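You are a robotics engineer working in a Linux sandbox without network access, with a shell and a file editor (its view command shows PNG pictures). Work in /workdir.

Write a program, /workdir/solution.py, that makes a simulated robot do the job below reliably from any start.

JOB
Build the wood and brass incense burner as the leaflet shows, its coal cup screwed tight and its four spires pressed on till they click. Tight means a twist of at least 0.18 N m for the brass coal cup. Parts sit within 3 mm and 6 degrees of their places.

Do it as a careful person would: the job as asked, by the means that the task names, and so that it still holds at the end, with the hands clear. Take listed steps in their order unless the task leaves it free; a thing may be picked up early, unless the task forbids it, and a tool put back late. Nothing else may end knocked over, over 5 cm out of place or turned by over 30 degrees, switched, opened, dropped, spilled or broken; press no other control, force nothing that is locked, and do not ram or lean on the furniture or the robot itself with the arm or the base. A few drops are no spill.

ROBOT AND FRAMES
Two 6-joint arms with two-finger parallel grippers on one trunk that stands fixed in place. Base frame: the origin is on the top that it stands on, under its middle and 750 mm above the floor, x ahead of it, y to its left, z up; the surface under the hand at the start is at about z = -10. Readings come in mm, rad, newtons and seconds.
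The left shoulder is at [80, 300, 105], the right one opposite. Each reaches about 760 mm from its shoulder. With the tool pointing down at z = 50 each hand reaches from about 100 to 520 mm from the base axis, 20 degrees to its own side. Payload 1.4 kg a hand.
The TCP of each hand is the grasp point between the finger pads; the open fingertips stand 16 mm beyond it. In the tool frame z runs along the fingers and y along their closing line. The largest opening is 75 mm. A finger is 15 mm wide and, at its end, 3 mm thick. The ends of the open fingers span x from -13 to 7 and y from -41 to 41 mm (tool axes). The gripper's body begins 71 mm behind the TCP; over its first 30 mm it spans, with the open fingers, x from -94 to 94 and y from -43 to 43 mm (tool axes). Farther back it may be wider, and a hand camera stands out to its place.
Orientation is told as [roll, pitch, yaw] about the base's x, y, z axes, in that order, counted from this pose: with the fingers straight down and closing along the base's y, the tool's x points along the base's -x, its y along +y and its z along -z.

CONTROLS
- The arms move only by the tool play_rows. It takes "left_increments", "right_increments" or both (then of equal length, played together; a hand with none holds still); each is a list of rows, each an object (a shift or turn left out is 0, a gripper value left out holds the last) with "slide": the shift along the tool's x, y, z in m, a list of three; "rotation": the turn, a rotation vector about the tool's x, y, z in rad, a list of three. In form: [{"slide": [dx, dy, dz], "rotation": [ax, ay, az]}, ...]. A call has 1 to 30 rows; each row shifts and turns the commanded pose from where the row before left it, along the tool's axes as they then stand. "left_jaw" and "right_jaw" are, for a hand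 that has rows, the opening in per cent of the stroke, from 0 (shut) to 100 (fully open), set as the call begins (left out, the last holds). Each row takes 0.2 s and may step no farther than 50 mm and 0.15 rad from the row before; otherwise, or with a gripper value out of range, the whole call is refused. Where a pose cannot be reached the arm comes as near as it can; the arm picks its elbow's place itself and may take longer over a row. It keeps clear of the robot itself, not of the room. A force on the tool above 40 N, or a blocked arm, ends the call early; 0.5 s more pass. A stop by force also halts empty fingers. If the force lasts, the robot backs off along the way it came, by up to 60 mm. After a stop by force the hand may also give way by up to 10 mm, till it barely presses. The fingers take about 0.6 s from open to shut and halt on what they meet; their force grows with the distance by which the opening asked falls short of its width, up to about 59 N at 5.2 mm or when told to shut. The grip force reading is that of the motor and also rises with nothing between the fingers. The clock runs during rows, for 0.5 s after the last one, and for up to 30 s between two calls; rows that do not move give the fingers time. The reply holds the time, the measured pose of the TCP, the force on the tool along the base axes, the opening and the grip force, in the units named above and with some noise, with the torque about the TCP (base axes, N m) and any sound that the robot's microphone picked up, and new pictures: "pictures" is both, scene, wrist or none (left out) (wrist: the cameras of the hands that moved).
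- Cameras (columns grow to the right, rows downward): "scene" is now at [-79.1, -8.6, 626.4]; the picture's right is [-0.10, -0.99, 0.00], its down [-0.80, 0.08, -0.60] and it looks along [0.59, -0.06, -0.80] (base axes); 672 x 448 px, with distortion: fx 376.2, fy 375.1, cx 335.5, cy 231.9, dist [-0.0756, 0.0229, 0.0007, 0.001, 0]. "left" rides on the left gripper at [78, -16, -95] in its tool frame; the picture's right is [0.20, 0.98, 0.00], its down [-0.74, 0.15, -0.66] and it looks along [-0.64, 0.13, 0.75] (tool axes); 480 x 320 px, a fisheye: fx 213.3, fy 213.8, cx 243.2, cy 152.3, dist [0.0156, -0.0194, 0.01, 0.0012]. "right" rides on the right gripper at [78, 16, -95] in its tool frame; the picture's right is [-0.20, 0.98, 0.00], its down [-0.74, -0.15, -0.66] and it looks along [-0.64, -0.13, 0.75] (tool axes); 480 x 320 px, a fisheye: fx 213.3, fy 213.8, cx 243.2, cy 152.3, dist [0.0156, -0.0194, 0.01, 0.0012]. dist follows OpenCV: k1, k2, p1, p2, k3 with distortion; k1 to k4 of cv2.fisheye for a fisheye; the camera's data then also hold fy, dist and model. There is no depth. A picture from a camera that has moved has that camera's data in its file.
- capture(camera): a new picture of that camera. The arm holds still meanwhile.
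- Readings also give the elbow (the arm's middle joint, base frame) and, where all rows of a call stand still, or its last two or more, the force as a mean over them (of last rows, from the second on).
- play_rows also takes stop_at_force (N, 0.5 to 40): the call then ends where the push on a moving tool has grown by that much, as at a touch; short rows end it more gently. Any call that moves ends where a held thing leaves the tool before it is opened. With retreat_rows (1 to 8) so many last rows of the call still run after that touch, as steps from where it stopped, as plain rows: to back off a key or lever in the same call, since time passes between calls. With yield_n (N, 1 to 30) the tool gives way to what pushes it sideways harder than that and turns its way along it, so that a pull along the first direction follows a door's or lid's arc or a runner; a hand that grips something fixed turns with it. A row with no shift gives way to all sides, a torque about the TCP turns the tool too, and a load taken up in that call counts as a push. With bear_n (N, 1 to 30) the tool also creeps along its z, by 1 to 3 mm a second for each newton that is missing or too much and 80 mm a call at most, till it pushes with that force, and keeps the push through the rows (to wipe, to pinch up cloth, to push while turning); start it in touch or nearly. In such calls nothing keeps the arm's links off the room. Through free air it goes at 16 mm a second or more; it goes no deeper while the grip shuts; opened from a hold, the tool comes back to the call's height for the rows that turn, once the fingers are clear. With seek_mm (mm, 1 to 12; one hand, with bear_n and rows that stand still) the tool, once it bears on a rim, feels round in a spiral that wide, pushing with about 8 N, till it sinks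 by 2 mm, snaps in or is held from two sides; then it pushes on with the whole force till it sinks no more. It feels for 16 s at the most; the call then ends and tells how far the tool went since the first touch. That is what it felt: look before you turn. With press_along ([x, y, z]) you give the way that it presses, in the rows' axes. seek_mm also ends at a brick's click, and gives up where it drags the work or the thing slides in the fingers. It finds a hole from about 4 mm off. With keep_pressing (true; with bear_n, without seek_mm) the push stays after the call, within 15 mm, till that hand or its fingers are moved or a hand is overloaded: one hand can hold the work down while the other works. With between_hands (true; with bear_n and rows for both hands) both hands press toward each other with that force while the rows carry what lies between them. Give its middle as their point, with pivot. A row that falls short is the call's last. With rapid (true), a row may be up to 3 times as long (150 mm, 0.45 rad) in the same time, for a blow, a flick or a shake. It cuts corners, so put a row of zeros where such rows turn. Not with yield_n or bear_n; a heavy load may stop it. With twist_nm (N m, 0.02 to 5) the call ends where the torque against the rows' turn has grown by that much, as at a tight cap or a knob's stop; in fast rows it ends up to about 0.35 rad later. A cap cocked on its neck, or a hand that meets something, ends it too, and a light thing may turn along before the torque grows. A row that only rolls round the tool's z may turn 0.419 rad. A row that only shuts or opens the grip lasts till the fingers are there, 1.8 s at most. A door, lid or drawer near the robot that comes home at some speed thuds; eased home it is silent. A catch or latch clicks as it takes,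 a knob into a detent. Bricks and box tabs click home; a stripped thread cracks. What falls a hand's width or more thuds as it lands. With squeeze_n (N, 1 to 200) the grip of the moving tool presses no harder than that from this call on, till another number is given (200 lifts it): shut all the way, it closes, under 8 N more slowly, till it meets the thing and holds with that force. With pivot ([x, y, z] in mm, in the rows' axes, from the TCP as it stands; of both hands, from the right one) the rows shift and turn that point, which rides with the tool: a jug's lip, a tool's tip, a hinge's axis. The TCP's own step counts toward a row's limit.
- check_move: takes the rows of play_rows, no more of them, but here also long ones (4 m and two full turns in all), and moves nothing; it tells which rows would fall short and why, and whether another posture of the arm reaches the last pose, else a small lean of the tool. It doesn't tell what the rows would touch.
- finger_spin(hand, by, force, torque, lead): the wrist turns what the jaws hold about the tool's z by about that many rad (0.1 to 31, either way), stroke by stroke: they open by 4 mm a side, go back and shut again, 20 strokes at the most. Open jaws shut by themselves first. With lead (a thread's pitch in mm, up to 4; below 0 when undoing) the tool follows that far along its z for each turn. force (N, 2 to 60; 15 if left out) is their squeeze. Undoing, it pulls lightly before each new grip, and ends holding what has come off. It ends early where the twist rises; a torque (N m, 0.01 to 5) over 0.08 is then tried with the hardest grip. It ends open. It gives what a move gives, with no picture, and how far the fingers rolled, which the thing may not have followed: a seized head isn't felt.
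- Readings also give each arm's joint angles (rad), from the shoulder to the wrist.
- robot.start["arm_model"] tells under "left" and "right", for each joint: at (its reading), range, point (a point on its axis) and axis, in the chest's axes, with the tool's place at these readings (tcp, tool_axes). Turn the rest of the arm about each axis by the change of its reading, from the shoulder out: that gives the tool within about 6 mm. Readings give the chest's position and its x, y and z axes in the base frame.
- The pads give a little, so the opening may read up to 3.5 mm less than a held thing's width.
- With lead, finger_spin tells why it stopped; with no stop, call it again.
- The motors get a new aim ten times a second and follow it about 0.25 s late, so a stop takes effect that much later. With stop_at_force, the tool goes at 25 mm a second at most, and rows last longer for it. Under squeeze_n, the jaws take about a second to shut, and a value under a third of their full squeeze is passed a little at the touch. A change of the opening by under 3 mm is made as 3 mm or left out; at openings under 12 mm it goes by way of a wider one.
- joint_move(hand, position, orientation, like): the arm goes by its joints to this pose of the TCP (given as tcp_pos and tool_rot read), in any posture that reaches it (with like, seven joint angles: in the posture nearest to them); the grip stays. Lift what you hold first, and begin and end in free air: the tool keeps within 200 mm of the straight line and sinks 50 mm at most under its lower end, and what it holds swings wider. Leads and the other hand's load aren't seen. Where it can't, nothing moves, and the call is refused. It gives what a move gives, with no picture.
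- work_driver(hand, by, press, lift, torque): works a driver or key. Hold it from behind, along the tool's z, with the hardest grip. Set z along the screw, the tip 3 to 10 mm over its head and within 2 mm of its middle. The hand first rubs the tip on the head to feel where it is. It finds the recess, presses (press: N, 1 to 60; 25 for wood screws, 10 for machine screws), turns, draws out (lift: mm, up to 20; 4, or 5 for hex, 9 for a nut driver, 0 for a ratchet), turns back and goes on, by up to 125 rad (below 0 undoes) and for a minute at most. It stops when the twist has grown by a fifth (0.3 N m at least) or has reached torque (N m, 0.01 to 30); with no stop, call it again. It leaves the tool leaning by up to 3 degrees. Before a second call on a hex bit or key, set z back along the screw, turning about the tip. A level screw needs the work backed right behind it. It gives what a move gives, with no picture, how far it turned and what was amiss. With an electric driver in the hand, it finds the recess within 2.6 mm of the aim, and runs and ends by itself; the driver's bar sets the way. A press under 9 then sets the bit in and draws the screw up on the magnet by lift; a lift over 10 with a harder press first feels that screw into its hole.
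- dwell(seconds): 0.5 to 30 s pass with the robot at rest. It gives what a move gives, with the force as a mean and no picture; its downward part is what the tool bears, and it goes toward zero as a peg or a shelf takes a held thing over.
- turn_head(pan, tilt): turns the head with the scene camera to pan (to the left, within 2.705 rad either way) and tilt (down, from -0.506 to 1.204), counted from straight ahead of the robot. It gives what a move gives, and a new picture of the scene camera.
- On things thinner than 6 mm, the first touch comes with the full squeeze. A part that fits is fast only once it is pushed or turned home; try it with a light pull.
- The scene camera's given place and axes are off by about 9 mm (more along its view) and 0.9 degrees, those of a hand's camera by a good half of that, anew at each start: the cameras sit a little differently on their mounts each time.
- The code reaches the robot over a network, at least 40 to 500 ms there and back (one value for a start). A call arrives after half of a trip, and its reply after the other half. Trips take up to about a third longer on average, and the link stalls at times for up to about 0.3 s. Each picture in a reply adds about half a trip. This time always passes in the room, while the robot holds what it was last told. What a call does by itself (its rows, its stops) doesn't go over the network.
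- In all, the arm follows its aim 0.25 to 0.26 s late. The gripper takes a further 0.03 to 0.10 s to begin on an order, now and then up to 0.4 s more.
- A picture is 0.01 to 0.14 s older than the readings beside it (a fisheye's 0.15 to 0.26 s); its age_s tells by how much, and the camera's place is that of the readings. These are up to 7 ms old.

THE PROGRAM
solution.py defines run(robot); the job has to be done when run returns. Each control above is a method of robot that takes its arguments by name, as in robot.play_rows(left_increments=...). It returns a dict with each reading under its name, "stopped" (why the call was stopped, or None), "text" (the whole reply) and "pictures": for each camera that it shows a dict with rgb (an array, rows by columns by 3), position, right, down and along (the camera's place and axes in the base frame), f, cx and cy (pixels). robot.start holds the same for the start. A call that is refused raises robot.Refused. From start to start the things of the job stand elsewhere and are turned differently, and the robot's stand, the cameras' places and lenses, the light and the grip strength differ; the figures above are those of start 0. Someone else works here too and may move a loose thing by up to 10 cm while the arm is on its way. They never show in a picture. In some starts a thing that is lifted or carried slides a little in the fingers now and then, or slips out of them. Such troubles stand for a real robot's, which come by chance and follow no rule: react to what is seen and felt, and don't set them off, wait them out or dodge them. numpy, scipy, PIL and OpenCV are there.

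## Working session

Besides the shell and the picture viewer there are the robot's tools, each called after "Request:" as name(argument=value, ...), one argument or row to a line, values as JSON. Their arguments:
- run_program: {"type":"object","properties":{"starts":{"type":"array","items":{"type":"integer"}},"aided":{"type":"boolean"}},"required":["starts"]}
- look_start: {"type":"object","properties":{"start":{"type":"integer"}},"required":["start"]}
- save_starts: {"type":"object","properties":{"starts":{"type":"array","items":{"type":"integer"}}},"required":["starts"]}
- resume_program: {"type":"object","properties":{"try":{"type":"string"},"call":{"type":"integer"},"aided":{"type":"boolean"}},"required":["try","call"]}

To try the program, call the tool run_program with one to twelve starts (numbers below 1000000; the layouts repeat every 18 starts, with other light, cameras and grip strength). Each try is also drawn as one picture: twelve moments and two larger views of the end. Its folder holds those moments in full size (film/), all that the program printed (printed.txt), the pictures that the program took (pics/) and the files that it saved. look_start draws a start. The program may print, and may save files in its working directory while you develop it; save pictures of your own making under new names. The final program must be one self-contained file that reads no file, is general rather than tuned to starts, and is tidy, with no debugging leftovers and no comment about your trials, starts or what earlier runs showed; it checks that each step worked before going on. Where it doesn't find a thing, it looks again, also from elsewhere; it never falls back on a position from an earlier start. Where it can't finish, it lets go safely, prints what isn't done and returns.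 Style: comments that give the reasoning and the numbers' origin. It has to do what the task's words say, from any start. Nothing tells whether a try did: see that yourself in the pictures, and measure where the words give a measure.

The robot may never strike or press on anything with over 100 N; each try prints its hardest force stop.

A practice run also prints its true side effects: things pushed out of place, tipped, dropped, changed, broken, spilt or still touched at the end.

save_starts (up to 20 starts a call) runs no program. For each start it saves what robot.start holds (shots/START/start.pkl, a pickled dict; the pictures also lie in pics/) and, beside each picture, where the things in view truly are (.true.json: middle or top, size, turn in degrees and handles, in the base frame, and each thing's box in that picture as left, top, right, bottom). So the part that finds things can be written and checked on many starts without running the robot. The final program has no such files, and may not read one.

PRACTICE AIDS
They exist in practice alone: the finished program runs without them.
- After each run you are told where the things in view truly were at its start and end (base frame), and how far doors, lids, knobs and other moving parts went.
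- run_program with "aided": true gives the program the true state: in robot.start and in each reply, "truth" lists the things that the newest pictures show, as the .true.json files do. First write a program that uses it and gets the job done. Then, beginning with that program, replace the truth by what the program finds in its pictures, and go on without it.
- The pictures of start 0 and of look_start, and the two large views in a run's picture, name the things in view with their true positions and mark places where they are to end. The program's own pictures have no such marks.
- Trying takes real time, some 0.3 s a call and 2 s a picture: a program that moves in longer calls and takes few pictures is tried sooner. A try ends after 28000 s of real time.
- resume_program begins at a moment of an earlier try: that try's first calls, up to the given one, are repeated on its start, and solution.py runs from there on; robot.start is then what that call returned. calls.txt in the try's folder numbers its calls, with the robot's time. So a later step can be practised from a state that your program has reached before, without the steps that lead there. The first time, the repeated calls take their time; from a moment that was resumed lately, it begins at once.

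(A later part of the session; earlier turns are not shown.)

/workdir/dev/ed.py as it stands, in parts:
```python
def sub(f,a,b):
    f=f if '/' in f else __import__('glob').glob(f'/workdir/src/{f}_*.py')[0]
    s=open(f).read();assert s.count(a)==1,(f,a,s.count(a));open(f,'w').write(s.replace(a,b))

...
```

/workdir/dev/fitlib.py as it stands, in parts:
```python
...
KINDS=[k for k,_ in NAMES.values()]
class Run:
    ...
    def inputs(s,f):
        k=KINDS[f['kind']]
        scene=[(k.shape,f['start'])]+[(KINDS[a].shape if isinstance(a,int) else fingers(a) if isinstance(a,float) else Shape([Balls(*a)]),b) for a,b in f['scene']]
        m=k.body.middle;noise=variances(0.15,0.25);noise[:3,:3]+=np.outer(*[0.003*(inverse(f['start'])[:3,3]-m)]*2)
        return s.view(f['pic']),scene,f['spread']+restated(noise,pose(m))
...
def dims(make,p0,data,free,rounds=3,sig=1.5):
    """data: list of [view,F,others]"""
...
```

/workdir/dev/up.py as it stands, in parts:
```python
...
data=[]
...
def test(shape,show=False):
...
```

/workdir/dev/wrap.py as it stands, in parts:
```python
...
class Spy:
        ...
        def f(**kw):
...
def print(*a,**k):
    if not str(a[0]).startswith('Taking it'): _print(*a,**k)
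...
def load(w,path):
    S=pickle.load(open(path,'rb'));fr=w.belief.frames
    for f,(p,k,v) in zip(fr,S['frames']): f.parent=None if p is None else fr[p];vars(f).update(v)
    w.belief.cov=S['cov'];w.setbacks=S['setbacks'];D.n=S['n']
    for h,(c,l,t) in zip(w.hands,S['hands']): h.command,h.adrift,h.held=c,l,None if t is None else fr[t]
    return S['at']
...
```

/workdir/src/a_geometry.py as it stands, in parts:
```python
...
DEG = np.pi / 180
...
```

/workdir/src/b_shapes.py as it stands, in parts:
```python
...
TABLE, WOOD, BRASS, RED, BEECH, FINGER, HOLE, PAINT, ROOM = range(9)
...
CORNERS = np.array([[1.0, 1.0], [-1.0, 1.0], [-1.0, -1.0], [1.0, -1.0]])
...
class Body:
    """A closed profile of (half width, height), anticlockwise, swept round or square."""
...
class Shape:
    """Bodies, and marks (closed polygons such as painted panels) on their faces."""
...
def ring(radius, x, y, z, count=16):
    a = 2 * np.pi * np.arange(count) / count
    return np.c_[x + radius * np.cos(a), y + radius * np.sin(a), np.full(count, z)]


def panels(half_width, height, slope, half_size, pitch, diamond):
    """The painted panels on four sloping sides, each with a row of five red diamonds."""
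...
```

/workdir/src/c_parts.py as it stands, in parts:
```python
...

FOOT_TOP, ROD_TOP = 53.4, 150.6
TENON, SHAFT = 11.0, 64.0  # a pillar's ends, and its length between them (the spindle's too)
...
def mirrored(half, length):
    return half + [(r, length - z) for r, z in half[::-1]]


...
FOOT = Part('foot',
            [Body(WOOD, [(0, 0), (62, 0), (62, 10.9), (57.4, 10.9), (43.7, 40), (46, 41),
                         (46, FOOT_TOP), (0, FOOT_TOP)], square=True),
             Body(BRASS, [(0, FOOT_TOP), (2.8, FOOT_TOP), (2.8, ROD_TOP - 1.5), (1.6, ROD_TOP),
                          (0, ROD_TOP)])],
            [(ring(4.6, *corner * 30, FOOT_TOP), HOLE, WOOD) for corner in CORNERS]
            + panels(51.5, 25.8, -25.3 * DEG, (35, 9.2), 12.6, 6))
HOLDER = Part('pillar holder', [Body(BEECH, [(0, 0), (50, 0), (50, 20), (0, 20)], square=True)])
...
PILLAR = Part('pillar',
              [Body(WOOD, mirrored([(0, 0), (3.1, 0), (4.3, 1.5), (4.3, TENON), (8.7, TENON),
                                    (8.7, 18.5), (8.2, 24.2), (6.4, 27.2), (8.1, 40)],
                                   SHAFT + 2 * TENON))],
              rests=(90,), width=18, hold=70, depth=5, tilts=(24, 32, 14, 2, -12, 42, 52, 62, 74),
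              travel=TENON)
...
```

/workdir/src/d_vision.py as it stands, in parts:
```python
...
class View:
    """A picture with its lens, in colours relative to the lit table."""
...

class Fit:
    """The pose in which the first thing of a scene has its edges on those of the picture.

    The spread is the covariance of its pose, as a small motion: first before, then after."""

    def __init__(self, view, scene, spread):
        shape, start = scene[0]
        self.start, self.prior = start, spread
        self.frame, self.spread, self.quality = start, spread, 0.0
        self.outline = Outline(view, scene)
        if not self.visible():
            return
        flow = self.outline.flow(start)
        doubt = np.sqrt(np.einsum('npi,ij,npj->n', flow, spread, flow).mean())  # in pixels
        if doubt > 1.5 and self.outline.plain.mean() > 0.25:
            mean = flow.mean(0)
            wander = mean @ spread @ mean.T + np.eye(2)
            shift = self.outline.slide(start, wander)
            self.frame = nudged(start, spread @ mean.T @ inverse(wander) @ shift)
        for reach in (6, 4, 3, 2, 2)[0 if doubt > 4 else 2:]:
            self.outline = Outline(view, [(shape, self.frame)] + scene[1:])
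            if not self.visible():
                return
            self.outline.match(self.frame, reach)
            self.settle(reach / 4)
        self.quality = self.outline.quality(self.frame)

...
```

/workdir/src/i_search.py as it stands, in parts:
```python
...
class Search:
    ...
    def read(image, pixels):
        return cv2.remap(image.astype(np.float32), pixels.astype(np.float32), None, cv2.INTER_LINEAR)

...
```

```bash
cd /workdir && cat src/g_hand.py src/j_plan.py
```

```text
# --------------------------------------------------------------------------------------
# The hands, in true poses.
# --------------------------------------------------------------------------------------

# Balls that cover an arm, from its pictures: the link (6 is the tool), the place, the radius.
ARM_BALLS = ([(1, (0, y, z), 48) for y, z in ((0, 130), (0, 175), (0, 220), (20, 264), (-20, 264))]
             + [(2, (x, 0, 60), 44) for x in (50, 100, 150, 200, 245)]
             + [(3, (0, 0, -74), 42), (3, (55, 0, -65), 44), (6, (-44, 0, -125), 40)]
             + [(6, (x, y, -82), 22) for x in (-78, -55, -33, -10) for y in (-22, 0, 22)])
# The robot's own fixed parts, fitted to where check_move draws the line: the camera's pole,
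# and the arms' shoulders on their plates.
FIXTURES = ([Body(FINGER, [(0, 0), (53, 0), (53, 58), (34, 62), (34, 102), (20, 110), (20, 250),
                           (0, 250)]),
             Body(FINGER, [(0, 0), (60, 0), (60, 450), (0, 450)], at=(-45, 0, 250))]
            + [Body(FINGER, [(0, 0), (55, 0), (68, 25), (68, 60), (55, 95), (25, 120), (0, 120)],
                    at=(60, y, 60)) for y in (300, -300)]
            + [Body(FINGER, [(0, 0), (39, 0), (39, 66), (0, 66)], True, (60, y + aside, 0))
               for y in (300, -300) for aside in (-66, 0, 66)])
PARKED = np.array([0, -0.7, 1.8, 0.4, 0, 0])  # reared up, out of the scene camera's view


@functools.lru_cache(None)
def finger_balls(opening):
    """Rows of x, y, z and radius for balls that fill both fingers."""
    sections, balls = np.array(FINGER_SECTIONS)[::-1], []
    for z in (14, 8, 1, -7, -17, -29, -43, -59):
        rear, front, inner, outer = (np.interp(z, sections[:, 0], column) for column in sections.T[1:])
        radius = (outer - inner) / 2 + 0.5
        count = int((front - rear) / max(2 * radius, 6)) + 1
        balls += [(x, side * (opening + inner + outer) / 2, z, radius) for side in (1, -1)
                  for x in np.linspace(rear + radius, front - radius, count)]
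    roots = [(x, side * (opening / 2 + 20), -63, 10) for x in (-86, 0) for side in (1, -1)]
    return np.array(balls + roots)


class Hand(Arm):
    """An arm with its gripper and its camera, moved by where they are believed to be."""

    def __init__(self, link, belief, name, side):
        super().__init__(link, name, side)
        self.linkage = Linkage(belief, self)
        self.tool = Frame(belief, self.linkage, pose(), variances(2, 0.7))
        mount = inverse(self.read) @ View(link.reply['pictures'][name]).given
        self.camera = Frame(belief, self.tool, mount, variances([3.5, 3.5, 7], 0.4))
        root = np.array([0, 0, -95])  # where the camera's bracket leaves the gripper
        self.cover = ARM_BALLS + [(6, root + share * (apply(mount, -12 * UP) - root), radius)
                                  for share, radius in ((0.3, 14), (0.6, 14), (1, 21))]
        self.held = self.origin = None  # the thing in it, and where that was taken from

    def parked(self):
        return norm(self.solve(self.command) - PARKED) < 0.15

    def holds(self, thing):
        """Whether the opening suits a thing; the pads give by up to 3.5 mm."""
        return -5 < self.opening - thing.kind.span(thing.sees(self.tool)) < 3

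    def posture(self, tools):
        """The joint readings that put the tool at these true poses."""
        ends = inverse(self.linkage.parent.pose) @ tools @ inverse(self.tool.local)
        angles = self.solve(shifted(ends, self.base))
        return angles - self.linkage.bend(angles)

    def balls(self, postures, opening=None, skin=None):
        """Middles and radii of balls that cover the arm, and if asked its fingers and load."""
        stand = self.linkage.parent.pose @ pose(-self.base)
        links = [stand @ link for link in self.chain(postures + self.linkage.bend(postures))]
        links[6] = links[6] @ self.tool.local
        middles = [apply(links[link], [place]) for link, place, _ in self.cover]
        radii = [radius for *_, radius in self.cover]
        if opening is not None:
            middles.append(apply(links[6], finger_balls(round(opening))[:, :3]))
            radii += list(finger_balls(round(opening))[:, 3])
        if skin is not None:
            middles.append(apply(links[6], skin))
            radii += [3] * len(skin)
        return np.concatenate(middles, -2), np.array(radii)

    def leeway(self, postures, opening):
        """How much nearer to its own body the robot would let the gripper come. It judges
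        that by its readings, and the balls tell its verdict to within 8 mm."""
        *links, tool = self.chain(postures)
        balls = np.vstack([finger_balls(round(opening))]
                          + [[*place, radius] for link, place, radius in self.cover if link == 6])
        middles = apply(tool, balls[:, :3])
        gaps = np.min([body.distance(middles) for body in FIXTURES], 0) - balls[:, 3]
        camera = apply(inverse(links[1]) @ tool, balls[-1, :3])  # as seen from the upper arm
        return np.minimum(gaps.min(-1), norm(np.minimum(camera, [np.inf, np.inf, 0])) - 52) - 5

    def nudge(self, tool, step=8, ease=0, **options):
        """Move the command by as much as the tool is off a pose, and ease a share of any
        sideways push."""
        angles = (self.solve(self.command) + self.posture(tool) - self.solve(self.read)
                  - ease * self.give(self.tip())[:, :2] @ self.push()[:2])
        angles = np.clip(angles, LOWEST - 0.1 * np.eye(6)[2], HIGHEST)
        self.move(self.line(self.chain(angles)[-1], step), **options)

    def tip(self):
        """The held thing's lower end, or else the fingertips, in the tool's frame."""
        return self.held.local[:3, 3] if self.held else 8 * UP

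    def slip(self, shifts, degrees):
        """The covariance of the held thing's moving between the pads, by the tool's axes."""
        return restated(variances(shifts, degrees), inverse(self.held.local) @ pose(8 * UP))

    def burden(self):
        """The joints' lag under the weight of the held thing."""
        if not self.held:
            return 0
        kind = self.held.kind
        return self.give(apply(self.held.local, kind.body.middle))[:, Z] * kind.weight

    def push(self):
        """The force and torque that the tip exerts.

        The joints' lag tells this better than the force reading. Friction blurs it by 0.3
        degrees and the command by 0.7 mm, so the likeliest push is taken, not the exact one."""
        give = self.give(self.tip())
        likely = np.diag([4.0, 4, 15, 100, 100, 300]) ** 2
        blur = inverse(self.jacobian(self.solve(self.read)))[:, :3] * (3 if self.adrift else 0.7)
        spread = give @ likely @ give.T + blur @ blur.T + np.eye(6) * (0.3 * DEG) ** 2
        return likely @ give.T @ inverse(spread) @ (self.lag() - self.burden())

    def reach(self, tool, point, within=(0.6, 0.6, 1)):
        """Bring a point of the tool to its place, though the joints stick and slip."""
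        for _ in range(8):
            miss = apply(tool, point) - apply(self.tool.pose, point)
            if norm(miss / within) < 1:
                break
            if -self.push()[Z] > 2.5 and -4 < miss[Z] < 0:  # it drags on something, so stay above that
                tool = shifted(tool, (0.7 - miss[Z]) * UP)
                self.exert(tool, point, 0)
            else:
                self.nudge(tool)
            if norm(self.push()[:3]) > 7:
                raise Mishap(f'the {self.name} hand met something on its way')

    def exert(self, tool, point, force):
        """Take a pose in which a point of the tool presses down with a force.

        A command that merely went deeper would make the soft wrist push sideways too."""
        angles = self.posture(tool)
        angles = np.clip(angles - force * self.give(point, angles)[:, Z], LOWEST, HIGHEST)
        self.move(self.line(self.chain(angles)[-1], 5, 0.13))


# --------------------------------------------------------------------------------------
# Planning: which hand takes a thing how, so that it can also put it where it is to go.
# Costs are about 1 for an awkward but sound choice, and infinite for an impossible one.
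# --------------------------------------------------------------------------------------

def wide(kind, hold):
    """The opening in which a hand comes to a thing and leaves it."""
    return min(kind.span(hold) + (12 if kind is SPIRE else 18), 75)


def backed(tools, distance):
    """Tools drawn back, half along the fingers and half upward: the grasp stays in view."""
    return shifted(tools, distance * unit(UP - tools[..., :3, 2]))


def awkwardness(world, hand, stages, thing, opening=75, caution=1):
    """The cost of each of some alternatives, given the tool's poses (stages x alternatives).

    A plan is made with caution, so that it still holds when things are seen better."""
    postures = hand.posture(np.array(stages))
    spare = room(postures).min(0)
    costs = np.full(len(spare), np.inf)
    able = spare > 0.01 + 0.03 * caution
    if able.any():
        postures = postures[:, able]
        gap = world.clearance(hand, postures, opening, [thing]).min(0)
        stretch = np.maximum(1 - postures[0, :, 2], 0)  # a straight arm is soft and inexact
        balks = sum(2 * np.exp(-norm(postures - other).min(0) / 0.3) for other in hand.balked)
        costs[able] = (3 * np.exp(-spare[able] / 0.07) + postures[0, :, 4:] ** 2 @ [0.4, 0.08]
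                       + np.where(gap > 1.5 * caution - 0.5, 6 * np.exp(-gap / 4), np.inf)
                       + stretch + caution * balks)
    # After setbacks chance has a say, so that the same failing choice is not made for ever.
    return costs + 0.3 * caution * min(world.setbacks, 4) * world.dice.random(len(costs))


def grips(kind, frame, cramped):
    """The ways to hold a thing that rests in a pose: its own pose (which end counts as its
    top), the grip, the tool's poses that give that grip, and its cost."""
    ends = [frame, frame @ kind.reversal] if kind in (PILLAR, SPINDLE) else [frame]
    for end in ends:
        if lean(end) < 20 * DEG:
            for hold, cost in kind.grips:
                yield end, hold, spun(end, kind.spins) @ hold, cost
        elif lean(end) < 150 * DEG and not kind.body.square:
            # Where room is short, the hand may lean aside, or take a spire by base and tip.
            skews = range(0, 360, 90 if cramped and kind is SPIRE else 180)
            rolls = np.array([0, 13, -13] if cramped else [0]) * DEG
            for skew, tilt, roll in itertools.product(skews, range(-52, 53, 13), rolls):
                endwise = skew % 180 > 0
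                point = kind.body.middle if endwise else UP * kind.hold
                # The fingertips, 16 mm past the TCP and 11 wide, stay 1.5 mm over the table.
                height = apply(kind.resting(lean(end) / DEG, 0), point)[2] - 1.5
                height -= 5.5 * abs(np.sin(tilt * DEG)) + (kind.width / 2 + 3) * abs(roll)
                depth = max(kind.depth, 16 - height / np.cos(tilt * DEG))
                axes = turn(Z, bearing(end[:3, 2]) + skew * DEG) @ turn(X, roll)
                tool = grip(apply(end, point), depth, tilt, axes)
                if depth < 14:
                    yield end, inverse(end) @ tool, tool[None], (tilt / 40) ** 2 + 2 * endwise + 8 * abs(roll)


def takings(world, hand, thing, hold, tools, caution=1):
    stages = [tools, backed(tools, 20), backed(tools, 50), shifted(tools, 25 * UP)]
    return awkwardness(world, hand, stages, thing, wide(thing.kind, hold), caution)


class Goal:
    """Seats on a base, in every spin, of which any will do for a kind of thing."""

    def __init__(self, kind, base, seats):
        self.base, self.travel = base, kind.travel if isinstance(base, Thing) else 5
        self.seats = np.concatenate([spun(seat, kind.spins) for seat in seats])


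def puttings(world, hand, thing, hold, goal, caution=1):
    """The cost of putting a thing, held in some grip, into each seat of a goal."""
    seats = goal.base.pose @ goal.seats
    tools = seats @ hold
    above = shifted(tools, (goal.travel + 12) * UP)
    stages = [tools, backed(tools, 20), backed(tools, 45), above]
    costs = awkwardness(world, hand, stages, thing, wide(thing.kind, hold), caution)
    if goal.base is not world.table and thing.kind.span(hold) != thing.kind.width:
        costs[:] = np.inf  # a pad covers its hole
    if np.isfinite(costs).any():  # the hand's camera should see where the thing goes in
        mouths = seats[:, :3, 3] + (goal.travel + 3) * UP
        sight = np.linspace(mouths, (above @ hand.camera.local)[:, :3, 3], 20)[2:14]
        costs += 0.7 * (world.gaps(sight, [thing]).min(0) < 4)
        if thing.kind is CUP and goal.base is not world.table:  # it needs room to be turned
            costs += 6 / (costs < costs.min() + 1.5).sum()
    return costs


Way = collections.namedtuple('Way', 'cost thing hand end tool goal', defaults=[np.inf] + [None] * 5)


def cheapest(ways):
    return min(ways, key=lambda way: way.cost, default=Way())


def ways_to_take(world, thing, frame, cramped=False):
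    """All ways to take a thing from a pose, the best first."""
    ways = []
    for hand, (end, hold, tools, cost) in itertools.product(world.hands, grips(thing.kind, frame, cramped)):
        costs = cost + takings(world, hand, thing, hold, tools)
        if np.isfinite(costs.min()):
            ways.append(Way(costs.min(), thing, hand, end, tools[costs.argmin()]))
    return sorted(ways, key=lambda way: way.cost)


def best_way(world, ways, goal):
    """Of some ways to take a thing, the best for bringing it straight to a goal."""
    best = Way()
    for way in ways:
        if way.cost < best.cost:
            costs = puttings(world, way.hand, way.thing, inverse(way.end) @ way.tool, goal)
            best = cheapest([best, way._replace(cost=way.cost + costs.min(), goal=goal)])
    return best


def direct_way(world, thing, goal):
    return best_way(world, ways_to_take(world, thing, thing.pose), goal)


def free_spots(world, thing):
    """Poses in which a thing can rest on the table between the arms, the best places first."""
    kind = thing.kind
    places = np.array([[x, y, 0] for x in range(200, 461, 35) for y in range(-175, 176, 35)])
    disc = np.vstack([ring(share * kind.body.extent, 0, 0, 8) for share in (0.2, 0.6, 1)])
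    free = world.gaps(apply(world.table.pose, places[:, None] + disc), [thing]).min(1)
    for _ in range(4):
        best = (np.minimum(free, 45) - norm(places - [290, 0, 0]) / 20).argmax()
        if free[best] < 15:
            break
        place = places[best]
        free[norm(places - place) < 90] = -np.inf
        if kind in (PILLAR, SPIRE):  # these stand too unsteadily
            yield from (pose(place + kind.radius * UP, turn(Z, SPINS[::3]) @ turn(Y, np.pi / 2))
                        @ pose(-kind.body.middle))
        else:
            yield from pose(place, turn(Z, SPINS[:6 if kind.body.square else 1:2]))


def any_way(world, things, goal):
    """The best way for one of some things to a goal, or to a spot from which it can go on."""
    best = cheapest(direct_way(world, thing, goal) for thing in things)
    detour = 3.0  # setting down and taking up again is worth avoiding
    for thing in things:
        ways = ways_to_take(world, thing, thing.pose, True) if best.cost > detour + 2.5 else []
        best = cheapest([best, best_way(world, ways, goal)])
        for spot in free_spots(world, thing):
            if not ways or best.cost < ways[0].cost + detour + 2.5:
                break
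            first = best_way(world, ways[:20], Goal(thing.kind, world.table, [spot]))
            if first.cost + detour < best.cost:
                second = best_way(world, ways_to_take(world, thing, world.table.pose @ spot), goal)
                best = cheapest([best, first._replace(cost=first.cost + detour + second.cost)])
        if best.hand:
            break
    return best


def plan(world, things, goal):
    """If there is no way, go nearer to the robot's body: it keeps clear of that by itself."""
    for need in (0, 6, 12):
        world.daring = need + 2 * min(world.setbacks, 4)
        way = any_way(world, things, goal)
        if way.hand:
            return way
    things[0].lose()  # perhaps it was seen wrongly
    raise Mishap(f'no hand can bring the {things[0].kind.name} to its place')
```

```bash
cd /workdir && cat dev/ed.py dev/mk.sh dev/rs.sh dev/up.py; wc -l dev/fitlib.py; cat dev/fitlib.py; ls /tmp/*.pkl; ls runs 2>/dev/null | tail -15
```

```text
def sub(f,a,b):
    f=f if '/' in f else __import__('glob').glob(f'/workdir/src/{f}_*.py')[0]
    s=open(f).read();assert s.count(a)==1,(f,a,s.count(a));open(f,'w').write(s.replace(a,b))

def cut(f,a,b,new):
    import glob;s=open(glob.glob(f'src/{f}_*')[0]).read();i=s.index(a);j=s.index(b,i) if b else len(s);sub(f,s[i:j],new)
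#!/bin/bash
cd /workdir; cat src/*.py dev/wrap.py $1 > solution.py; python3 -m py_compile solution.py
#!/bin/bash
# rs.sh run call: build solution.py for resuming
cd /workdir; d=$(basename runs/$1*); cat src/*.py dev/wrap.py $3 | sed "s#runs/CK#runs/$d/ck_$2.pkl#" > solution.py; python3 -m py_compile solution.py; ls runs/$d/ck_$2.pkl
exec(open('dev/fitlib.py').read())
import os
if not os.path.exists('/tmp/up.pkl'):
    data=[]
    for d in sorted(glob.glob('runs/053_*')):
        if d.endswith('80'): continue
        R=Run(d[5:]);pairs,trials=pickle.load(open(d+'/exp.pkl','rb'))
        for name,a,b,F,B,Tl,oa,ob in pairs:
            if name in('rel0',): data.append((int(d[-2:]),R.pics[b],F,B,Tl,oa,ob))
    pickle.dump(data,open('/tmp/up.pkl','wb'))
data=[]
for s,p,F,B,Tl,oa,ob in pickle.load(open('/tmp/up.pkl','rb')):
    v=View(p);rest=[(fingers(oa),Tl),(fingers(ob),Tl),(SPINDLE.shape,B@SEATS[SPINDLE][1][0])]
    f=Fit(v,[(FOOT.shape,B),(PILLAR.shape,F)]+rest,variances(1.5,.5));Bb=f.frame
    seat=spun(min(SEATS[PILLAR][1],key=lambda s:norm((B@s-F)[:3,3])),bearing((inverse(B)@Tl)[:3,1])-np.pi/2)
    data.append((s,v,Bb@seat,[(FOOT.shape,Bb)]+rest,f,seat))
def test(shape,show=False):
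    rows=[]
    for s,v,S,rest,ff,seat in data:
        f=Fit(v,[(shape,S)]+rest,variances([.35,.35,1.5],[1.4,1.4,.01]));m=f.shift()/U
        g=Fit(v,[(shape,S)]+rest,variances(3,.01)).shift()
        h=Fit(v,[(shape,S)]+rest,variances(3,[2,2,.01])).shift()/U
        k=Fit(v,[(shape,S)]+rest,variances([.35,.35,.05],[1.4,1.4,.01])).shift()/U
        rows.append([s,m[4],-m[3],m[0],m[2],g[0],g[1],g[2],h[4],k[4],f.quality,*(np.sqrt(restated(ff.spread,inverse(seat)).diagonal())/U)[[0,2,4]]])
    r=np.array(rows);print('start leanx leany x z | free xyz | freelean | seated lean | q | footsd');print(r.mean(0),'\n',r.std(0))
    if show:
        for s in np.unique(r[:,0]): print(int(s),r[r[:,0]==s,1],r[r[:,0]==s,9],r[r[:,0]==s,5])
if __name__=='__main__': test(PILLAR.shape,True)
63 dev/fitlib.py
exec(open('dev/off.py').read())
KINDS=[k for k,_ in NAMES.values()]
class Run:
    def __init__(s,run):
        s.d=glob.glob(f'runs/{run}*')[0];s.rec=pickle.load(open(s.d+'/rec.pkl','rb'));s.fits=pickle.load(open(s.d+'/fits.pkl','rb'))
        s.pics=[None]+[p for n,k,r in s.rec[1:] for p in r.get('pictures',{}).values()];s.v={}
    def view(s,n):
        if n not in s.v: s.v={n:View(s.pics[n])}
        return s.v[n]
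    def inputs(s,f):
        k=KINDS[f['kind']]
        scene=[(k.shape,f['start'])]+[(KINDS[a].shape if isinstance(a,int) else fingers(a) if isinstance(a,float) else Shape([Balls(*a)]),b) for a,b in f['scene']]
        m=k.body.middle;noise=variances(0.15,0.25);noise[:3,:3]+=np.outer(*[0.003*(inverse(f['start'])[:3,3]-m)]*2)
        return s.view(f['pic']),scene,f['spread']+restated(noise,pose(m))
U=np.r_[1,1,1,DEG,DEG,DEG]
def draw(view,scene,frame,box=None,S=3,label=''):
    im=cv2.resize((255*np.clip(view.colour[...,::-1],0,1)**.6).astype(np.uint8),None,fx=S,fy=S,interpolation=cv2.INTER_CUBIC)
    o=Outline(view,[(scene[0][0],frame)]+scene[1:]);p=o.project(frame)[0]
    q=o.quality(frame) if len(p) else 0
    if len(p):
      met=(abs(o.misses(frame))<1)&(o.strength>.25*o.trust)
      for (x,y),m,t in zip(p*S+(S-1)/2,met,o.trust): cv2.circle(im,(int(round(x)),int(round(y))),1 if t>.7 else 0,(0,255,0) if m else (255,0,255),-1)
    if box is None: box=np.r_[np.maximum(p.min(0)-12,0),p.max(0)+12].astype(int) if len(p) else [0,0,50,50]
    im=im[box[1]*S:box[3]*S,box[0]*S:box[2]*S]
    im=np.ascontiguousarray(im[::-1,::-1] if view.fisheye else im);cv2.putText(im,f'{label} {q:.2f}',(2,12),0,.45,(255,255,0));return im
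def sheet(ims,W=1500,name='v/a.png'):
    rows=[[]]
    for im in ims:
        if sum(i.shape[1]+2 for i in rows[-1])+im.shape[1]>W and rows[-1]: rows.append([])
        rows[-1].append(im[:,:W])
    out=np.zeros((sum(max(i.shape[0] for i in r)+2 for r in rows),min(W,max(sum(i.shape[1]+2 for i in r) for r in rows)),3),np.uint8);y=0
    for r in rows:
        x=0
        for i in r: out[y:y+i.shape[0],x:x+i.shape[1]]=i;x+=i.shape[1]+2
        y+=max(i.shape[0] for i in r)+2
    cv2.imwrite(name,out)
from scipy.spatial import cKDTree
def dims(make,p0,data,free,rounds=3,sig=1.5):
    """data: list of [view,F,others]"""
    p=dict(p0)
    for rd in range(rounds):
        sh=make(p);H=np.eye(len(free))/sig**2;g=np.array([(p[k]-p0[k])/sig**2 for k in free])
        alts=[make({**p,k:p[k]+0.02}) for k in free];ss=[]
        for d in data:
            view=d[0];f=Fit(view,[(sh,d[1])]+d[2],variances(1.,1.));F=d[1]=f.frame;o=f.outline
            if f.quality==0: continue
            e=o.misses(F);w=o.trust*o.strength**2/(1+(e/0.9)**2)**2;ss.append(f.quality)
            J=np.einsum('np,npi->ni',o.across,o.flow(F));K=[]
            for a in alts:
                E=[b.edges(inverse(F)[:3,3]) for b in a.bodies]
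                P=np.vstack([a.marks[:,:3]]+[x[0] for x in E]);A=np.vstack([a.marks[:,3:6]]+[x[1] for x in E])
                dd,j=cKDTree(np.c_[P,A*5]).query(np.c_[o.points,o.along*5])
                Q=P[j]+A[j]*((o.points-P[j])*A[j]).sum(1)[:,None]
                k=((view.pixels(apply(F,Q))-o.found)*o.across).sum(1)-e
                K.append(np.where(norm(Q-o.points)<0.1,k/0.02,0))
            K=np.array(K).T
            A=J.T@(J*w[:,None])+np.diag(1/np.array([10,10,10,.05,.05,.05])**2);Bm=J.T@(K*w[:,None])
            H+=K.T@(K*w[:,None])-Bm.T@np.linalg.solve(A,Bm);g+=K.T@(w*e)-Bm.T@np.linalg.solve(A,J.T@(w*e))
        x=-np.linalg.solve(H,g)
        for k,v in zip(free,x):p[k]+=v
    sd=np.sqrt(np.diag(np.linalg.inv(H)))*0.5
    print(' '.join(f'{k}={p[k]:.2f}±{s:.2f}' for k,s in zip(free,sd)),np.round(ss,2))
    return p
/tmp/first.pkl
/tmp/up.pkl
050_start71
051_start66
052_start66
053_start72
053_start73
053_start75
053_start76
053_start78
053_start80
053_start81
053_start82
053_start83
053_start84
053_start85
053_start86
```

```bash
cd /workdir && cat src/b_shapes.py | sed -n 1,199p | grep -n "def \|class " ; grep -n "def panels" -A14 src/b_shapes.py; cat > dev/up2.py <<'E'
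__name__='x'
exec(open('dev/up.py').read())
def mkfoot(p):
    T=p['T']
    return Shape([Body(WOOD, [(0, 0), (p['a'], p['z0']*0), (p['a'], p['h1']), (p['b'], p['h1']), (p['c'], p['h2']), (p['d'], p['h3']),
                         (p['d'], T), (0, T)], square=True),
             Body(BRASS, [(0, T), (2.8, T), (2.8, ROD_TOP - 1.5), (1.6, ROD_TOP),(0, ROD_TOP)])],
            [(ring(p['r'], *corner * p['s'], T), HOLE, WOOD) for corner in CORNERS]
            + panels(p['pa'], p['pz'], -25.3 * DEG, (35, 9.2), 12.6, 6))
p0=dict(T=53.9,a=62,z0=0,h1=10.9,b=57.4,c=43.7,h2=40,d=46,h3=41,r=4.6,s=30,pa=51.5,pz=25.8)
D=[[v,rest[0][1],[(PILLAR.shape,S)]+rest[1:]] for s,v,S,rest,ff,seat in data[::2]]
p=dims(mkfoot,p0,D,['a','h1','b','c','h2','d','h3','r','s','pa','pz'])
p=dims(mkfoot,p0,D,['T','h1','b','c','h2','d','h3','r','s','pa','pz'])
E
OMP_NUM_THREADS=1 python3 dev/up2.py
```

```text
15:def spaced(length, step):
21:class Body:
24:    def __init__(self, material, profile, square=False, at=(0, 0, 0)):
45:    def _creases(self):
61:    def edges(self, eye):
78:    def width(self, x, y):
81:    def distance(self, points):
87:    def trace(self, eye, rays):
113:class Shape:
116:    def __init__(self, bodies, marks=()):
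124:def ring(radius, x, y, z, count=16):
129:def panels(half_width, height, slope, half_size, pitch, diamond):
139:class Block:
142:    def __init__(self, material, first, second, capped):
151:    def edges(self, eye):
158:    def distance(self, points):
161:    def trace(self, eye, rays):
176:def fingers(opening, pieces=4):
186:class Balls:
191:    def __init__(self, middles, radii):
194:    def trace(self, eye, rays):
129:def panels(half_width, height, slope, half_size, pitch, diamond):
130-    """The painted panels on four sloping sides, each with a row of five red diamonds."""
131-    tips = diamond * np.array([[1, 0], [0, 1], [-1, 0], [0, -1]])
132-    flat = [(CORNERS * half_size, PAINT, WOOD)] + [(tips + [i * pitch, 0], RED, PAINT)
133-                                                   for i in range(-2, 3)]
134-    face = pose([half_width, 0, height], turn(Y, slope))
135-    return [(apply(pose(axes=turn(Z, side * np.pi / 2)) @ face, polygon @ np.eye(3)[1:]), *paints)
136-            for side in range(4) for polygon, *paints in flat]
137-
138-
139-class Block:
140-    """A convex body between two cross-sections."""
141-
142-    def __init__(self, material, first, second, capped):
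143-        corners = np.vstack([first, second])
a=61.99±0.07 h1=11.43±0.12 b=57.95±0.09 c=43.85±0.34 h2=40.07±0.68 d=46.06±0.05 h3=39.77±0.19 r=4.81±0.03 s=30.16±0.04 pa=51.56±0.06 pz=26.09±0.08 [0.84 0.88 0.82 0.92 0.86 0.81 0.8  0.88 0.92 0.75 0.92 0.94 0.88 0.71 0.88 0.6  0.86 0.89 0.74 0.9  0.77 0.9 ]
T=53.98±0.10 h1=11.48±0.12 b=57.96±0.08 c=43.88±0.34 h2=40.09±0.68 d=46.06±0.04 h3=39.81±0.20 r=4.81±0.03 s=30.16±0.03 pa=51.58±0.04 pz=26.17±0.12 [0.83 0.88 0.82 0.92 0.85 0.83 0.79 0.87 0.92 0.75 0.92 0.94 0.89 0.71 0.87 0.61 0.86 0.89 0.75 0.9  0.79 0.9 ]
```

```bash
cd /workdir && python3 - <<'E'
exec(open('dev/ed.py').read())
sub('c','FOOT_TOP, ROD_TOP = 53.4, 150.6','FOOT_TOP, ROD_TOP = 53.9, 150.6')
sub('c','''[(0, 0), (62, 0), (62, 10.9), (57.4, 10.9), (43.7, 40), (46, 41),
                         (46, FOOT_TOP)''','''[(0, 0), (62, 0), (62, 11.4), (58, 11.4), (43.9, 39.9), (46, 40),
                         (46, FOOT_TOP)''')
sub('c','ring(4.6, *corner * 30, FOOT_TOP)','ring(4.8, *corner * 30, FOOT_TOP)')
sub('c','panels(51.5, 25.8,','panels(51.6, 26.1,')
E
cat > dev/up2.py <<'E'
__name__='x'
exec(open('dev/up.py').read())
test(PILLAR.shape)
def mk(p):
    return Shape([Body(WOOD, mirrored([(0, 0), (p['r0'], 0), (p['r1'], 1.5), (p['r1'], TENON), (p['r2'], TENON),
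                                    (p['r3'], p['z3']), (p['r4'], p['z4']), (p['r5'], p['z5']), (p['r6'], p['z6'])],
                                   SHAFT + 2 * TENON))])
p0=dict(r0=3.1,r1=4.3,r2=8.7,r3=8.7,z3=18.5,r4=8.2,z4=24.2,r5=6.4,z5=27.2,r6=8.1,z6=40)
D=[[v,S,rest] for s,v,S,rest,ff,seat in data]
p=dims(mk,p0,D,['r0','r1','r2','r3','z3','r4','z4','r5','z5','r6','z6'])
test(mk(p))
E
OMP_NUM_THREADS=1 python3 dev/up2.py
```

```text
start leanx leany x z | free xyz | freelean | seated lean | q | footsd
[79.55  0.04 -0.07 -0.03  0.22 -0.85 -0.12  0.61 -0.07  0.31  0.76  0.19  0.25  0.19] 
 [4.74 0.26 0.23 0.03 0.29 0.97 0.58 0.78 0.47 0.39 0.14 0.03 0.04 0.06]
r0=3.23±0.10 r1=4.36±0.03 r2=8.78±0.05 r3=8.79±0.08 z3=18.14±0.65 r4=8.11±0.09 z4=24.30±0.25 r5=6.48±0.04 z5=27.37±0.18 r6=8.21±0.05 z6=40.79±0.39 [0.85 0.93 0.77 0.59 0.92 0.87 0.75 0.74 0.94 0.63 0.93 0.77 0.91 0.91 0.7  0.59 0.93 0.61 0.92 0.72 0.97 0.72 0.74 0.67 0.95 0.73 0.91 0.62 0.97 0.89 0.81 0.66 0.89 0.71 0.7  0.79 0.92
 0.91 0.71 0.56 0.94 0.79 0.66 0.55]
start leanx leany x z | free xyz | freelean | seated lean | q | footsd
[79.55  0.16 -0.08 -0.02  0.14 -0.64 -0.11  0.51  0.09  0.32  0.77  0.19  0.25  0.19] 
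 [4.74 0.22 0.25 0.03 0.31 0.99 0.59 0.83 0.48 0.41 0.13 0.03 0.04 0.06]
```

```bash
cd /workdir && python3 - <<'E'
exec(open('dev/ed.py').read())
sub('c','''mirrored([(0, 0), (3.1, 0), (4.3, 1.5), (4.3, TENON), (8.7, TENON),
                                    (8.7, 18.5), (8.2, 24.2), (6.4, 27.2), (8.1, 40)],''','''mirrored([(0, 0), (3.2, 0), (4.35, 1.5), (4.35, TENON), (8.8, TENON),
                                    (8.8, 18.2), (8.1, 24.3), (6.5, 27.4), (8.2, 40.8)],''')
E
cat dev/wide.py; cat dev/wrap.py; cat dev/ck.py; cat dev/sm.sh
```

```text
exec(open('dev/fitlib.py').read())
out=[]
for d in sorted(glob.glob('runs/0[45]0_*')+glob.glob('runs/053_*')):
    R=Run(d[5:]);cams=[None]+[c for n,k,r in R.rec[1:] for c in r.get('pictures',{})];seen=set()
    for f in R.fits:
        c=cams[f['pic']]
        if c!='scene' and c not in seen:
            seen.add(c);fs=[g for g in R.fits if g['pic']==f['pic']]
            out.append((d[5:],R.pics[f['pic']],fs))
pickle.dump(out,open('/tmp/first.pkl','wb'))
for d,p,fs in out: print(d[:3]+d[9:],*[KINDS[f['kind']].name.split()[-1][:3]+('?' if f['result'] is None else f"{f['result']*100:.0f}") for f in fs],end=' | ')
# ---------------- development wrapper
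import pickle,traceback,os,sys,time
np.set_printoptions(precision=1,suppress=True,linewidth=250)
NAMES={'incense burner foot':(FOOT,75.3),'turned pillar':(PILLAR,43),'red middle spindle':(SPINDLE,32),'incense burner head':(HEAD,28.2),'pierced brass dome':(DOME,25),'brass coal cup':(CUP,27),'brass corner spire':(SPIRE,16.5),'pillar holder':(HOLDER,10),'leaflet':(LEAFLET,132.5),'tin of brass polish':(TIN,14)}
def truepose(t): return pose(t['centre'],turn(Z,t['yaw']*DEG)@turn(Y,t['tilt']*DEG))@pose([0,0,-NAMES[t['name']][1]])
class D: n=0;t=0;pic=None;np_=0;job=None;im=None;line='';depth=0;rec=[]
def flush():
    if D.im is not None:
        os.makedirs('ov',exist_ok=True);im=np.ascontiguousarray(D.im[::-1,::-1]) if D.fish else D.im
        cv2.imwrite(f'ov_{D.np_:03d}.jpg',im,[1,88]);D.im=None
    if D.line: print(D.line,file=open('log.txt','a'));D.line=''
def say(*a):
    flush();print(f'{D.n} {D.t:.0f}s',*[' '.join(str(round(x,2) if isinstance(x,float) else x).split()) for x in a],file=open('log.txt','a'))
D.T={};D.mis=0
def watch(T):
    T=T['things'] if isinstance(T,dict) else T;o=[]
    for t in T:
        if t['name'] not in NAMES: continue
        c=np.array(t['centre']);L=D.T.setdefault(t['name'],[]);k=NAMES[t['name']][0]
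        if D.job and any(h.held and h.held.kind is k and norm(h.held.middle-c)<30 for h in D.job.hands): continue
        sq=k in(FOOT,HEAD,HOLDER,LEAFLET)
        if not any(norm(c-u['centre'])<3 and abs(t['tilt']-u['tilt'])<3 and(not sq or abs(t['yaw']-u['yaw'])<4) for u in(L if k in(PILLAR,SPIRE) else L[-1:])):
            if L and D.n>16: o.append(f"{k.name.split()[-1][:4]}({c[0]:.0f},{c[1]:.0f},{c[2]:.0f} y{t['yaw']:.0f} t{t['tilt']})")
            L.append(t)
    if o: say('TRUE',*o)
class Spy:
    def __init__(s,robot): s.r=robot;s.start=robot.start;s.Refused=robot.Refused;D.rec.append(('start',{},robot.start))
    def __getattr__(s,name):
        def f(**kw):
            r=getattr(s.r,name)(**kw);D.n+=1;D.t=r.get('time_s',D.t);D.rec.append((name,kw,r))
            odd={k:r[k] for k in r if r[k] is not None and('reach' in k or 'sound' in k or k=='stopped' or k not in s.start and 'mean' not in k and 'allow' not in k and k not in('taken','truth','stops so far'))}
            if odd: say('  !!',odd)
            if r.get('truth'): watch(r['truth']);D.last=r['truth']
            for cam,p in r.get('pictures',{}).items():
                flush();D.np_+=1;D.fish=cam!='scene';D.line=f'{D.n} {D.t:.0f}s   pic{D.np_} {cam[0]}:'
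                D.im=cv2.resize((255*(p['rgb'][...,::-1]/255.)**.7).astype(np.uint8),None,fx=2,fy=2,interpolation=cv2.INTER_CUBIC)
            return r
        return f
def hook(cls,name,before=None,after=None):
    if not hasattr(cls,name): return
    old=getattr(cls,name)
    def new(*a,**k):
        c=before(*a,**k) if before else None
        r=old(*a,**k)
        if after: after(c,r,*a,**k)
        return r
    setattr(cls,name,new)
def nm(t): return t.kind.name.split()[-1][:5]+(str(D.job.all(t.kind).index(t)) if t.kind in(PILLAR,SPIRE) else '')
def a_see(c,r,w,view,cam,th,*a,**k):
    F=cam.sees(th);o=Outline(view,[(th.kind.shape,F)]+w.scene(cam,[th]));q=o.quality(F) if o.plain.sum() else 0
    D.fits[-1].update(result=r,end=F);m=th.kind.body.middle;d=apply(F,m)-apply(c[0],m);al=d@unit(apply(F,m))
    if r is not None: D.line+=f" {nm(th)}{'+' if r else '?' if r is None else '-'}{q*100:.0f}"+(f"({np.sqrt(max(0,d@d-al*al)):.1f},{al:.1f})" if r else '')
    if D.im is not None:
        for p in o.project(F)[0]:
            x,y=np.round(p*2+.5).astype(int);D.im[y,x]=(0,255,0) if r else (255,0,255)
D.fits=[]
def b_see(w,view,cam,th,*a,**k):
    sh={id(k.shape):i for i,k in enumerate(KINDS)};sh.update({id(fingers(h.opening)):float(h.opening) for h in w.hands})
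    D.fits.append(dict(pic=D.np_,n=D.n,kind=KINDS.index(th.kind),held=any(h.held is th for h in w.hands),start=cam.sees(th),spread=w.belief.spread(cam,th),slack=w.belief.slopes(cam,th)@w.belief.slack(w.belief.chain(cam,th)-view.confirmed)@w.belief.slopes(cam,th).T,table=th.parent is w.table,fitted=th.fitted,
        scene=[(sh.get(id(s)) if id(s) in sh else (s.bodies[0].middles,s.bodies[0].radii),f) for s,f in w.scene(cam,[th])]))
    D.loos=False;return cam.sees(th),
hook(World,'see',b_see,a_see)
hook(Frame,'loosen',lambda *a:setattr(D,'loos',True))
def stat(h,seat=None):
    p=h.push();s=f'push {p[:3]} tz {p[5]:.0f} {h.load[5]:.0f} F {-h.load[:3]} w {h.opening}'
    if seat is not None: m=motion(seat,h.held.pose if h.held else h.tool.pose@inverse(D.hold));s=f'off {m[:3]} {m[3:]/DEG} '+s
    return s
D.seat=None;D.hold=pose()
hook(Hand,'nudge',None,lambda c,r,h,*a,**k:D.seat is not None and say('    n',stat(h,D.seat)))
hook(Hand,'exert',None,lambda c,r,h,*a,**k:D.seat is not None and say('    x',a[2:],stat(h,D.seat)))
hook(Hand,'reach',lambda *a,**k:D.n,lambda c,r,h,tool,point=(0,0,8),*a,**k:say('   reach',D.n-c,apply(tool,point)-apply(h.tool.pose,point),'push',h.push()[:3]))
def sd(w,a,b): return np.sqrt(w.belief.spread(a,b).diagonal())/np.r_[1,1,1,DEG,DEG,DEG]
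def b_lower(w,h,goal,seat,*a,**k): D.seat=goal.base.pose@seat;say('  lower',stat(h,D.seat),'sd',sd(w,goal.base,h.held))
hook(Job,'lower',b_lower,lambda c,r,w,h,*a,**k:say('  lowered',r,stat(h,D.seat)))
hook(Job,'let_go',lambda *a,**k:setattr(D,'seat',None))
D.scr=False
hook(Job,'screw',lambda *a:(setattr(D,'seat',None),setattr(D,'scr',True)))
hook(Job,'let_go',lambda *a:setattr(D,'scr',False))
hook(Hand,'exert',None,lambda c,r,h,t,p,f:D.scr and print(f'{f:.0f}:{h.load[5]:.0f},{-h.push()[5]:.0f}',end=' ' if f else '\n',file=open('screw.txt','a')))
hook(Job,'press',lambda w,h,t,s:(setattr(D,'seat',t.pose),setattr(D,'hold',s)))
hook(Job,'grasp',None,lambda c,r,w,h,t,*a,**k:say('  grasp',h.name,nm(t),'tilt',180-lean(t.local)/DEG,stat(h)))
hook(Job,'sits',None,lambda c,r,w,t,b,s,*a,**k:t.parent is b and norm((inverse(s)@b.sees(t))[:2,3])<20 and say('  sits',nm(t),r,(inverse(s)@b.sees(t))[:3,3],float(lean(b.sees(t))/DEG)))
def b_ch(w,h,*a):
    return D.str
def a_ch(c,r,w,h,*a):
    if c: o=inverse(c[1])@c[0].sees(h.held);say('  upright?',o[:3,3],float(lean(o)/DEG),'sd',sd(w,c[0],h.held),'push',h.push()[:3],'true',[(t['centre'][2],t['tilt']) for t in D.last if 'pillar' in t['name'] and norm(h.held.middle-t['centre'])<25])
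D.str=None;D.last=[]
hook(Job,'straighten',lambda w,h,b,s,o:setattr(D,'str',(b,s)),lambda *a:setattr(D,'str',None))
hook(Job,'check_hold',b_ch,a_ch)
hook(Job,'advance',lambda w,k:(say('ADVANCE',k.name),save(w)))
hook(Job,'disengage',lambda w:(setattr(D,'seat',None),say('DISENGAGE'),save(w,'dis')))
hook(Job,'place',lambda w,h,g:say('  place',h.name,nm(h.held),'table' if g.base is w.table else ''))
hook(Search,'adopt',None,lambda c,r,s,t,f:say('  adopt',nm(t),apply(f,t.kind.body.middle),int(lean(f)/DEG),t.known))
hook(Survey,'hover',lambda w,p:say('  hover',p))
_plan=plan
def plan(w,t,g):
    t0=time.time();r=_plan(w,t,g);say('  plan',nm(r.thing),r.hand and r.hand.name,float(r.cost),None if r.goal in(g,None) else r.goal.seats[0,:3,3],time.time()-t0);return r
_mi=Mishap.__init__
def _m(s,*a):
    _mi(s,*a);say('MISHAP',*a);D.mis+=1
    if D.mis==25: raise Failure('dev cap')
_print=print
def print(*a,**k):
    if not str(a[0]).startswith('Taking it'): _print(*a,**k)
Mishap.__init__=_m
KINDS=[k for k,_ in NAMES.values()]
def save(w,at=None):
    fr=w.belief.frames;ix=lambda f:None if f is None else fr.index(f)
    S=dict(at=at,cov=w.belief.cov,frames=[(ix(f.parent),KINDS.index(f.kind) if isinstance(f,Thing) else None,{k:v for k,v in vars(f).items() if k not in('belief','parent','kind','arm')}) for f in fr],
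      setbacks=w.setbacks,hands=[(h.command,h.adrift,ix(h.held)) for h in w.hands],n=D.n)
    pickle.dump(S,open(f'ck_{D.n}.pkl','wb'))
def load(w,path):
    S=pickle.load(open(path,'rb'));fr=w.belief.frames
    for f,(p,k,v) in zip(fr,S['frames']): f.parent=None if p is None else fr[p];vars(f).update(v)
    w.belief.cov=S['cov'];w.setbacks=S['setbacks'];D.n=S['n']
    for h,(c,l,t) in zip(w.hands,S['hands']): h.command,h.adrift,h.held=c,l,None if t is None else fr[t]
    return S['at']
def run(robot):
    now=robot.start;CK='/workdir/runs/CK';t0=time.process_time()
    if now['time_s']>0: robot.start=pickle.load(open(os.path.dirname(CK)+'/start.pkl','rb'))
    pickle.dump(robot.start,open('start.pkl','wb'))
    w=D.job=Job(Spy(robot));w.reply=now
    try:
        for h in w.hands: h.hear(now)
        if now['time_s']>0:
            w.take_stock=lambda:None
            if load(w,CK)=='dis':
                with contextlib.suppress(Mishap): w.disengage()
        try: w.build();print('BUILT')
        except Failure as e: print('FAILURE',e);say('FAILURE',e)
        w.withdraw()
    except Exception as e:
        say(traceback.format_exc());print(traceback.format_exc()[-500:])
    say('END cpu',time.process_time()-t0);pickle.dump(D.rec,open('rec.pkl','wb'));pickle.dump(D.fits,open('fits.pkl','wb'))
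    for h in w.hands: say(h.name,h.linkage.errors/DEG,motion(pose(h.base),h.linkage.parent.local)[:3],h.tool.local[:3,3])
exec(open('dev/off.py').read())
KINDS=[k for k,_ in NAMES.values()]
def ck(run,n):
    d=glob.glob(f'runs/{run}*')[0]
    class R: start=pickle.load(open(d+'/start.pkl','rb'))
    w=Job(R);S=pickle.load(open(f'{d}/ck_{n}.pkl','rb'));fr=w.belief.frames
    for f,(p,k,v) in zip(fr,S['frames']): f.parent=None if p is None else fr[p];vars(f).update(v)
    w.belief.cov=S['cov'];w.setbacks=S['setbacks']
    for h,(c,l,t) in zip(w.hands,S['hands']): h.command,h.adrift,h.held=c,l,None if t is None else fr[t];h.read=c
    return w
#!/bin/bash
# summary of runs: sm.sh 026
cd /workdir
for d in runs/$1*; do echo "== $d"; python3 - $d <<'PY'
import sys,re
o=[]
for l in open(sys.argv[1]+'/log.txt'):
    w=l.split()+["",""]
    if w[2]=='plan': o.append(f'|{w[0]} {w[3][:3]}{w[3][5:]} {w[4][0]}{w[5][:3]}'+('' if w[6]=='None' else 'T'))
    elif w[2]=='grasp': o.append(f't{float(w[6]):.0f}')
    elif w[2]=='lowered': o.append('h'+re.findall(r'-?[\d.]+',l.split('off')[1])[2])
    elif w[2] in('MISHAP','FAILURE'): o.append(f'\n  **{w[0]} '+' '.join(w[3:])[:110]+'**')
    elif w[2]=='!!': o.append('!'+re.sub(r"[{}']|heard': ",'',' '.join(w[3:]))[:25])
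    elif w[2]=='upright?': o.append('u'+re.search(r'\] ([\d.]+) sd',l)[1][:3]+'/'+''.join(re.findall(r', (\d+)',l.split('true')[1])))
    elif w[2]=='hover': o.append('H')
    elif w[2]=='END': o.append(l.strip())
print(*o)
PY
done
```

```bash
cd /workdir && cat dev/off.py && cat > dev/wide2.py <<'E'
exec(open('dev/fitlib.py').read())
import inspect,re,time
out=pickle.load(open('/tmp/first.pkl','rb'))
src=open('src/d_vision.py').read();fs_=src[src.index('class Fit:'):]
def variant(a,b):
    assert a in fs_;g=dict(globals());exec(fs_.replace(a,b),g);return g['Fit']
A='(6, 4, 3, 2, 2)[0 if doubt > 4 else 2:]'
V=[Fit,variant(A,'(9, 6, 6, 4, 3, 2, 2)[0 if doubt > 12 else 2 if doubt > 4 else 4:]'),variant(A,'(12,9,9, 6, 6, 4, 3, 2, 2)[0 if doubt > 12 else 4 if doubt > 4 else 6:]')]
class R0(Run):
    def __init__(s,p): s.v=View(p)
    def view(s,n): return s.v
rows=[]
for d,p,fs in out:
    R=R0(p);f=next((f for f in fs if f['result'] is not None),None)
    if f is None: continue
    v,sc,sp=R.inputs(f);F=[c(v,sc,sp) for c in V];q=[x.quality for x in F]
    rows.append(q)
    if min(q)<.65: print(d[:3]+d[9:],KINDS[f['kind']].name[-6:],np.round(q,2),[len(x.outline.points) for x in F])
print((np.array(rows)>.65).sum(0),len(rows))
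E
OMP_NUM_THREADS=1 python3 dev/wide2.py
```

```text
import sys,glob,pickle,json,time;sys.path.insert(0,'dev')
for f in sorted(glob.glob('src/*.py')): exec(compile(open(f).read(),f,'exec'))
np.set_printoptions(precision=2,suppress=True,linewidth=190)
NAMES={'incense burner foot':(FOOT,75.3),'turned pillar':(PILLAR,43),'red middle spindle':(SPINDLE,32),'incense burner head':(HEAD,28.2),'pierced brass dome':(DOME,25),'brass coal cup':(CUP,27),'brass corner spire':(SPIRE,16.5),'pillar holder':(HOLDER,10),'leaflet':(LEAFLET,132.5),'tin of brass polish':(TIN,14)}
def truepose(t): return pose(t['centre'],turn(Z,t['yaw']*DEG)@turn(Y,t['tilt']*DEG))@pose([0,0,-NAMES[t['name']][1]])
def truth(s): return [t for t in json.load(open(f'shots/{s}/pics/000_scene.true.json'))['things'] if t['name'] in NAMES]
class Rb:
    def __init__(s,n): s.start=pickle.load(open(f'shots/{n}/start.pkl','rb'))
04039 holder [0.71 0.61 0.61] [24, 30, 30]
04042 holder [0.53 0.5  0.5 ] [51, 44, 44]
04043 head [0.41 0.58 0.5 ] [468, 475, 475]
04049 holder [0.35 0.46 0.46] [111, 117, 119]
04050 foot [0.52 0.89 0.89] [470, 422, 423]
04051 head [0.69 0.69 0.58] [405, 410, 419]
0501015 head [0.58 0.58 0.58] [450, 451, 452]
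05066 holder [0.58 0.58 0.58] [50, 50, 50]
05376 holder [0.57 0.65 0.65] [70, 68, 68]
05380 foot [0.62 0.88 0.88] [529, 527, 528]
05380 holder [0.54 0.41 0.7 ] [41, 39, 37]
05381 holder [0.57 0.57 0.57] [64, 63, 64]
05386 foot [0.28 0.29 0.28] [356, 342, 349]
[60 61 61] 71
```

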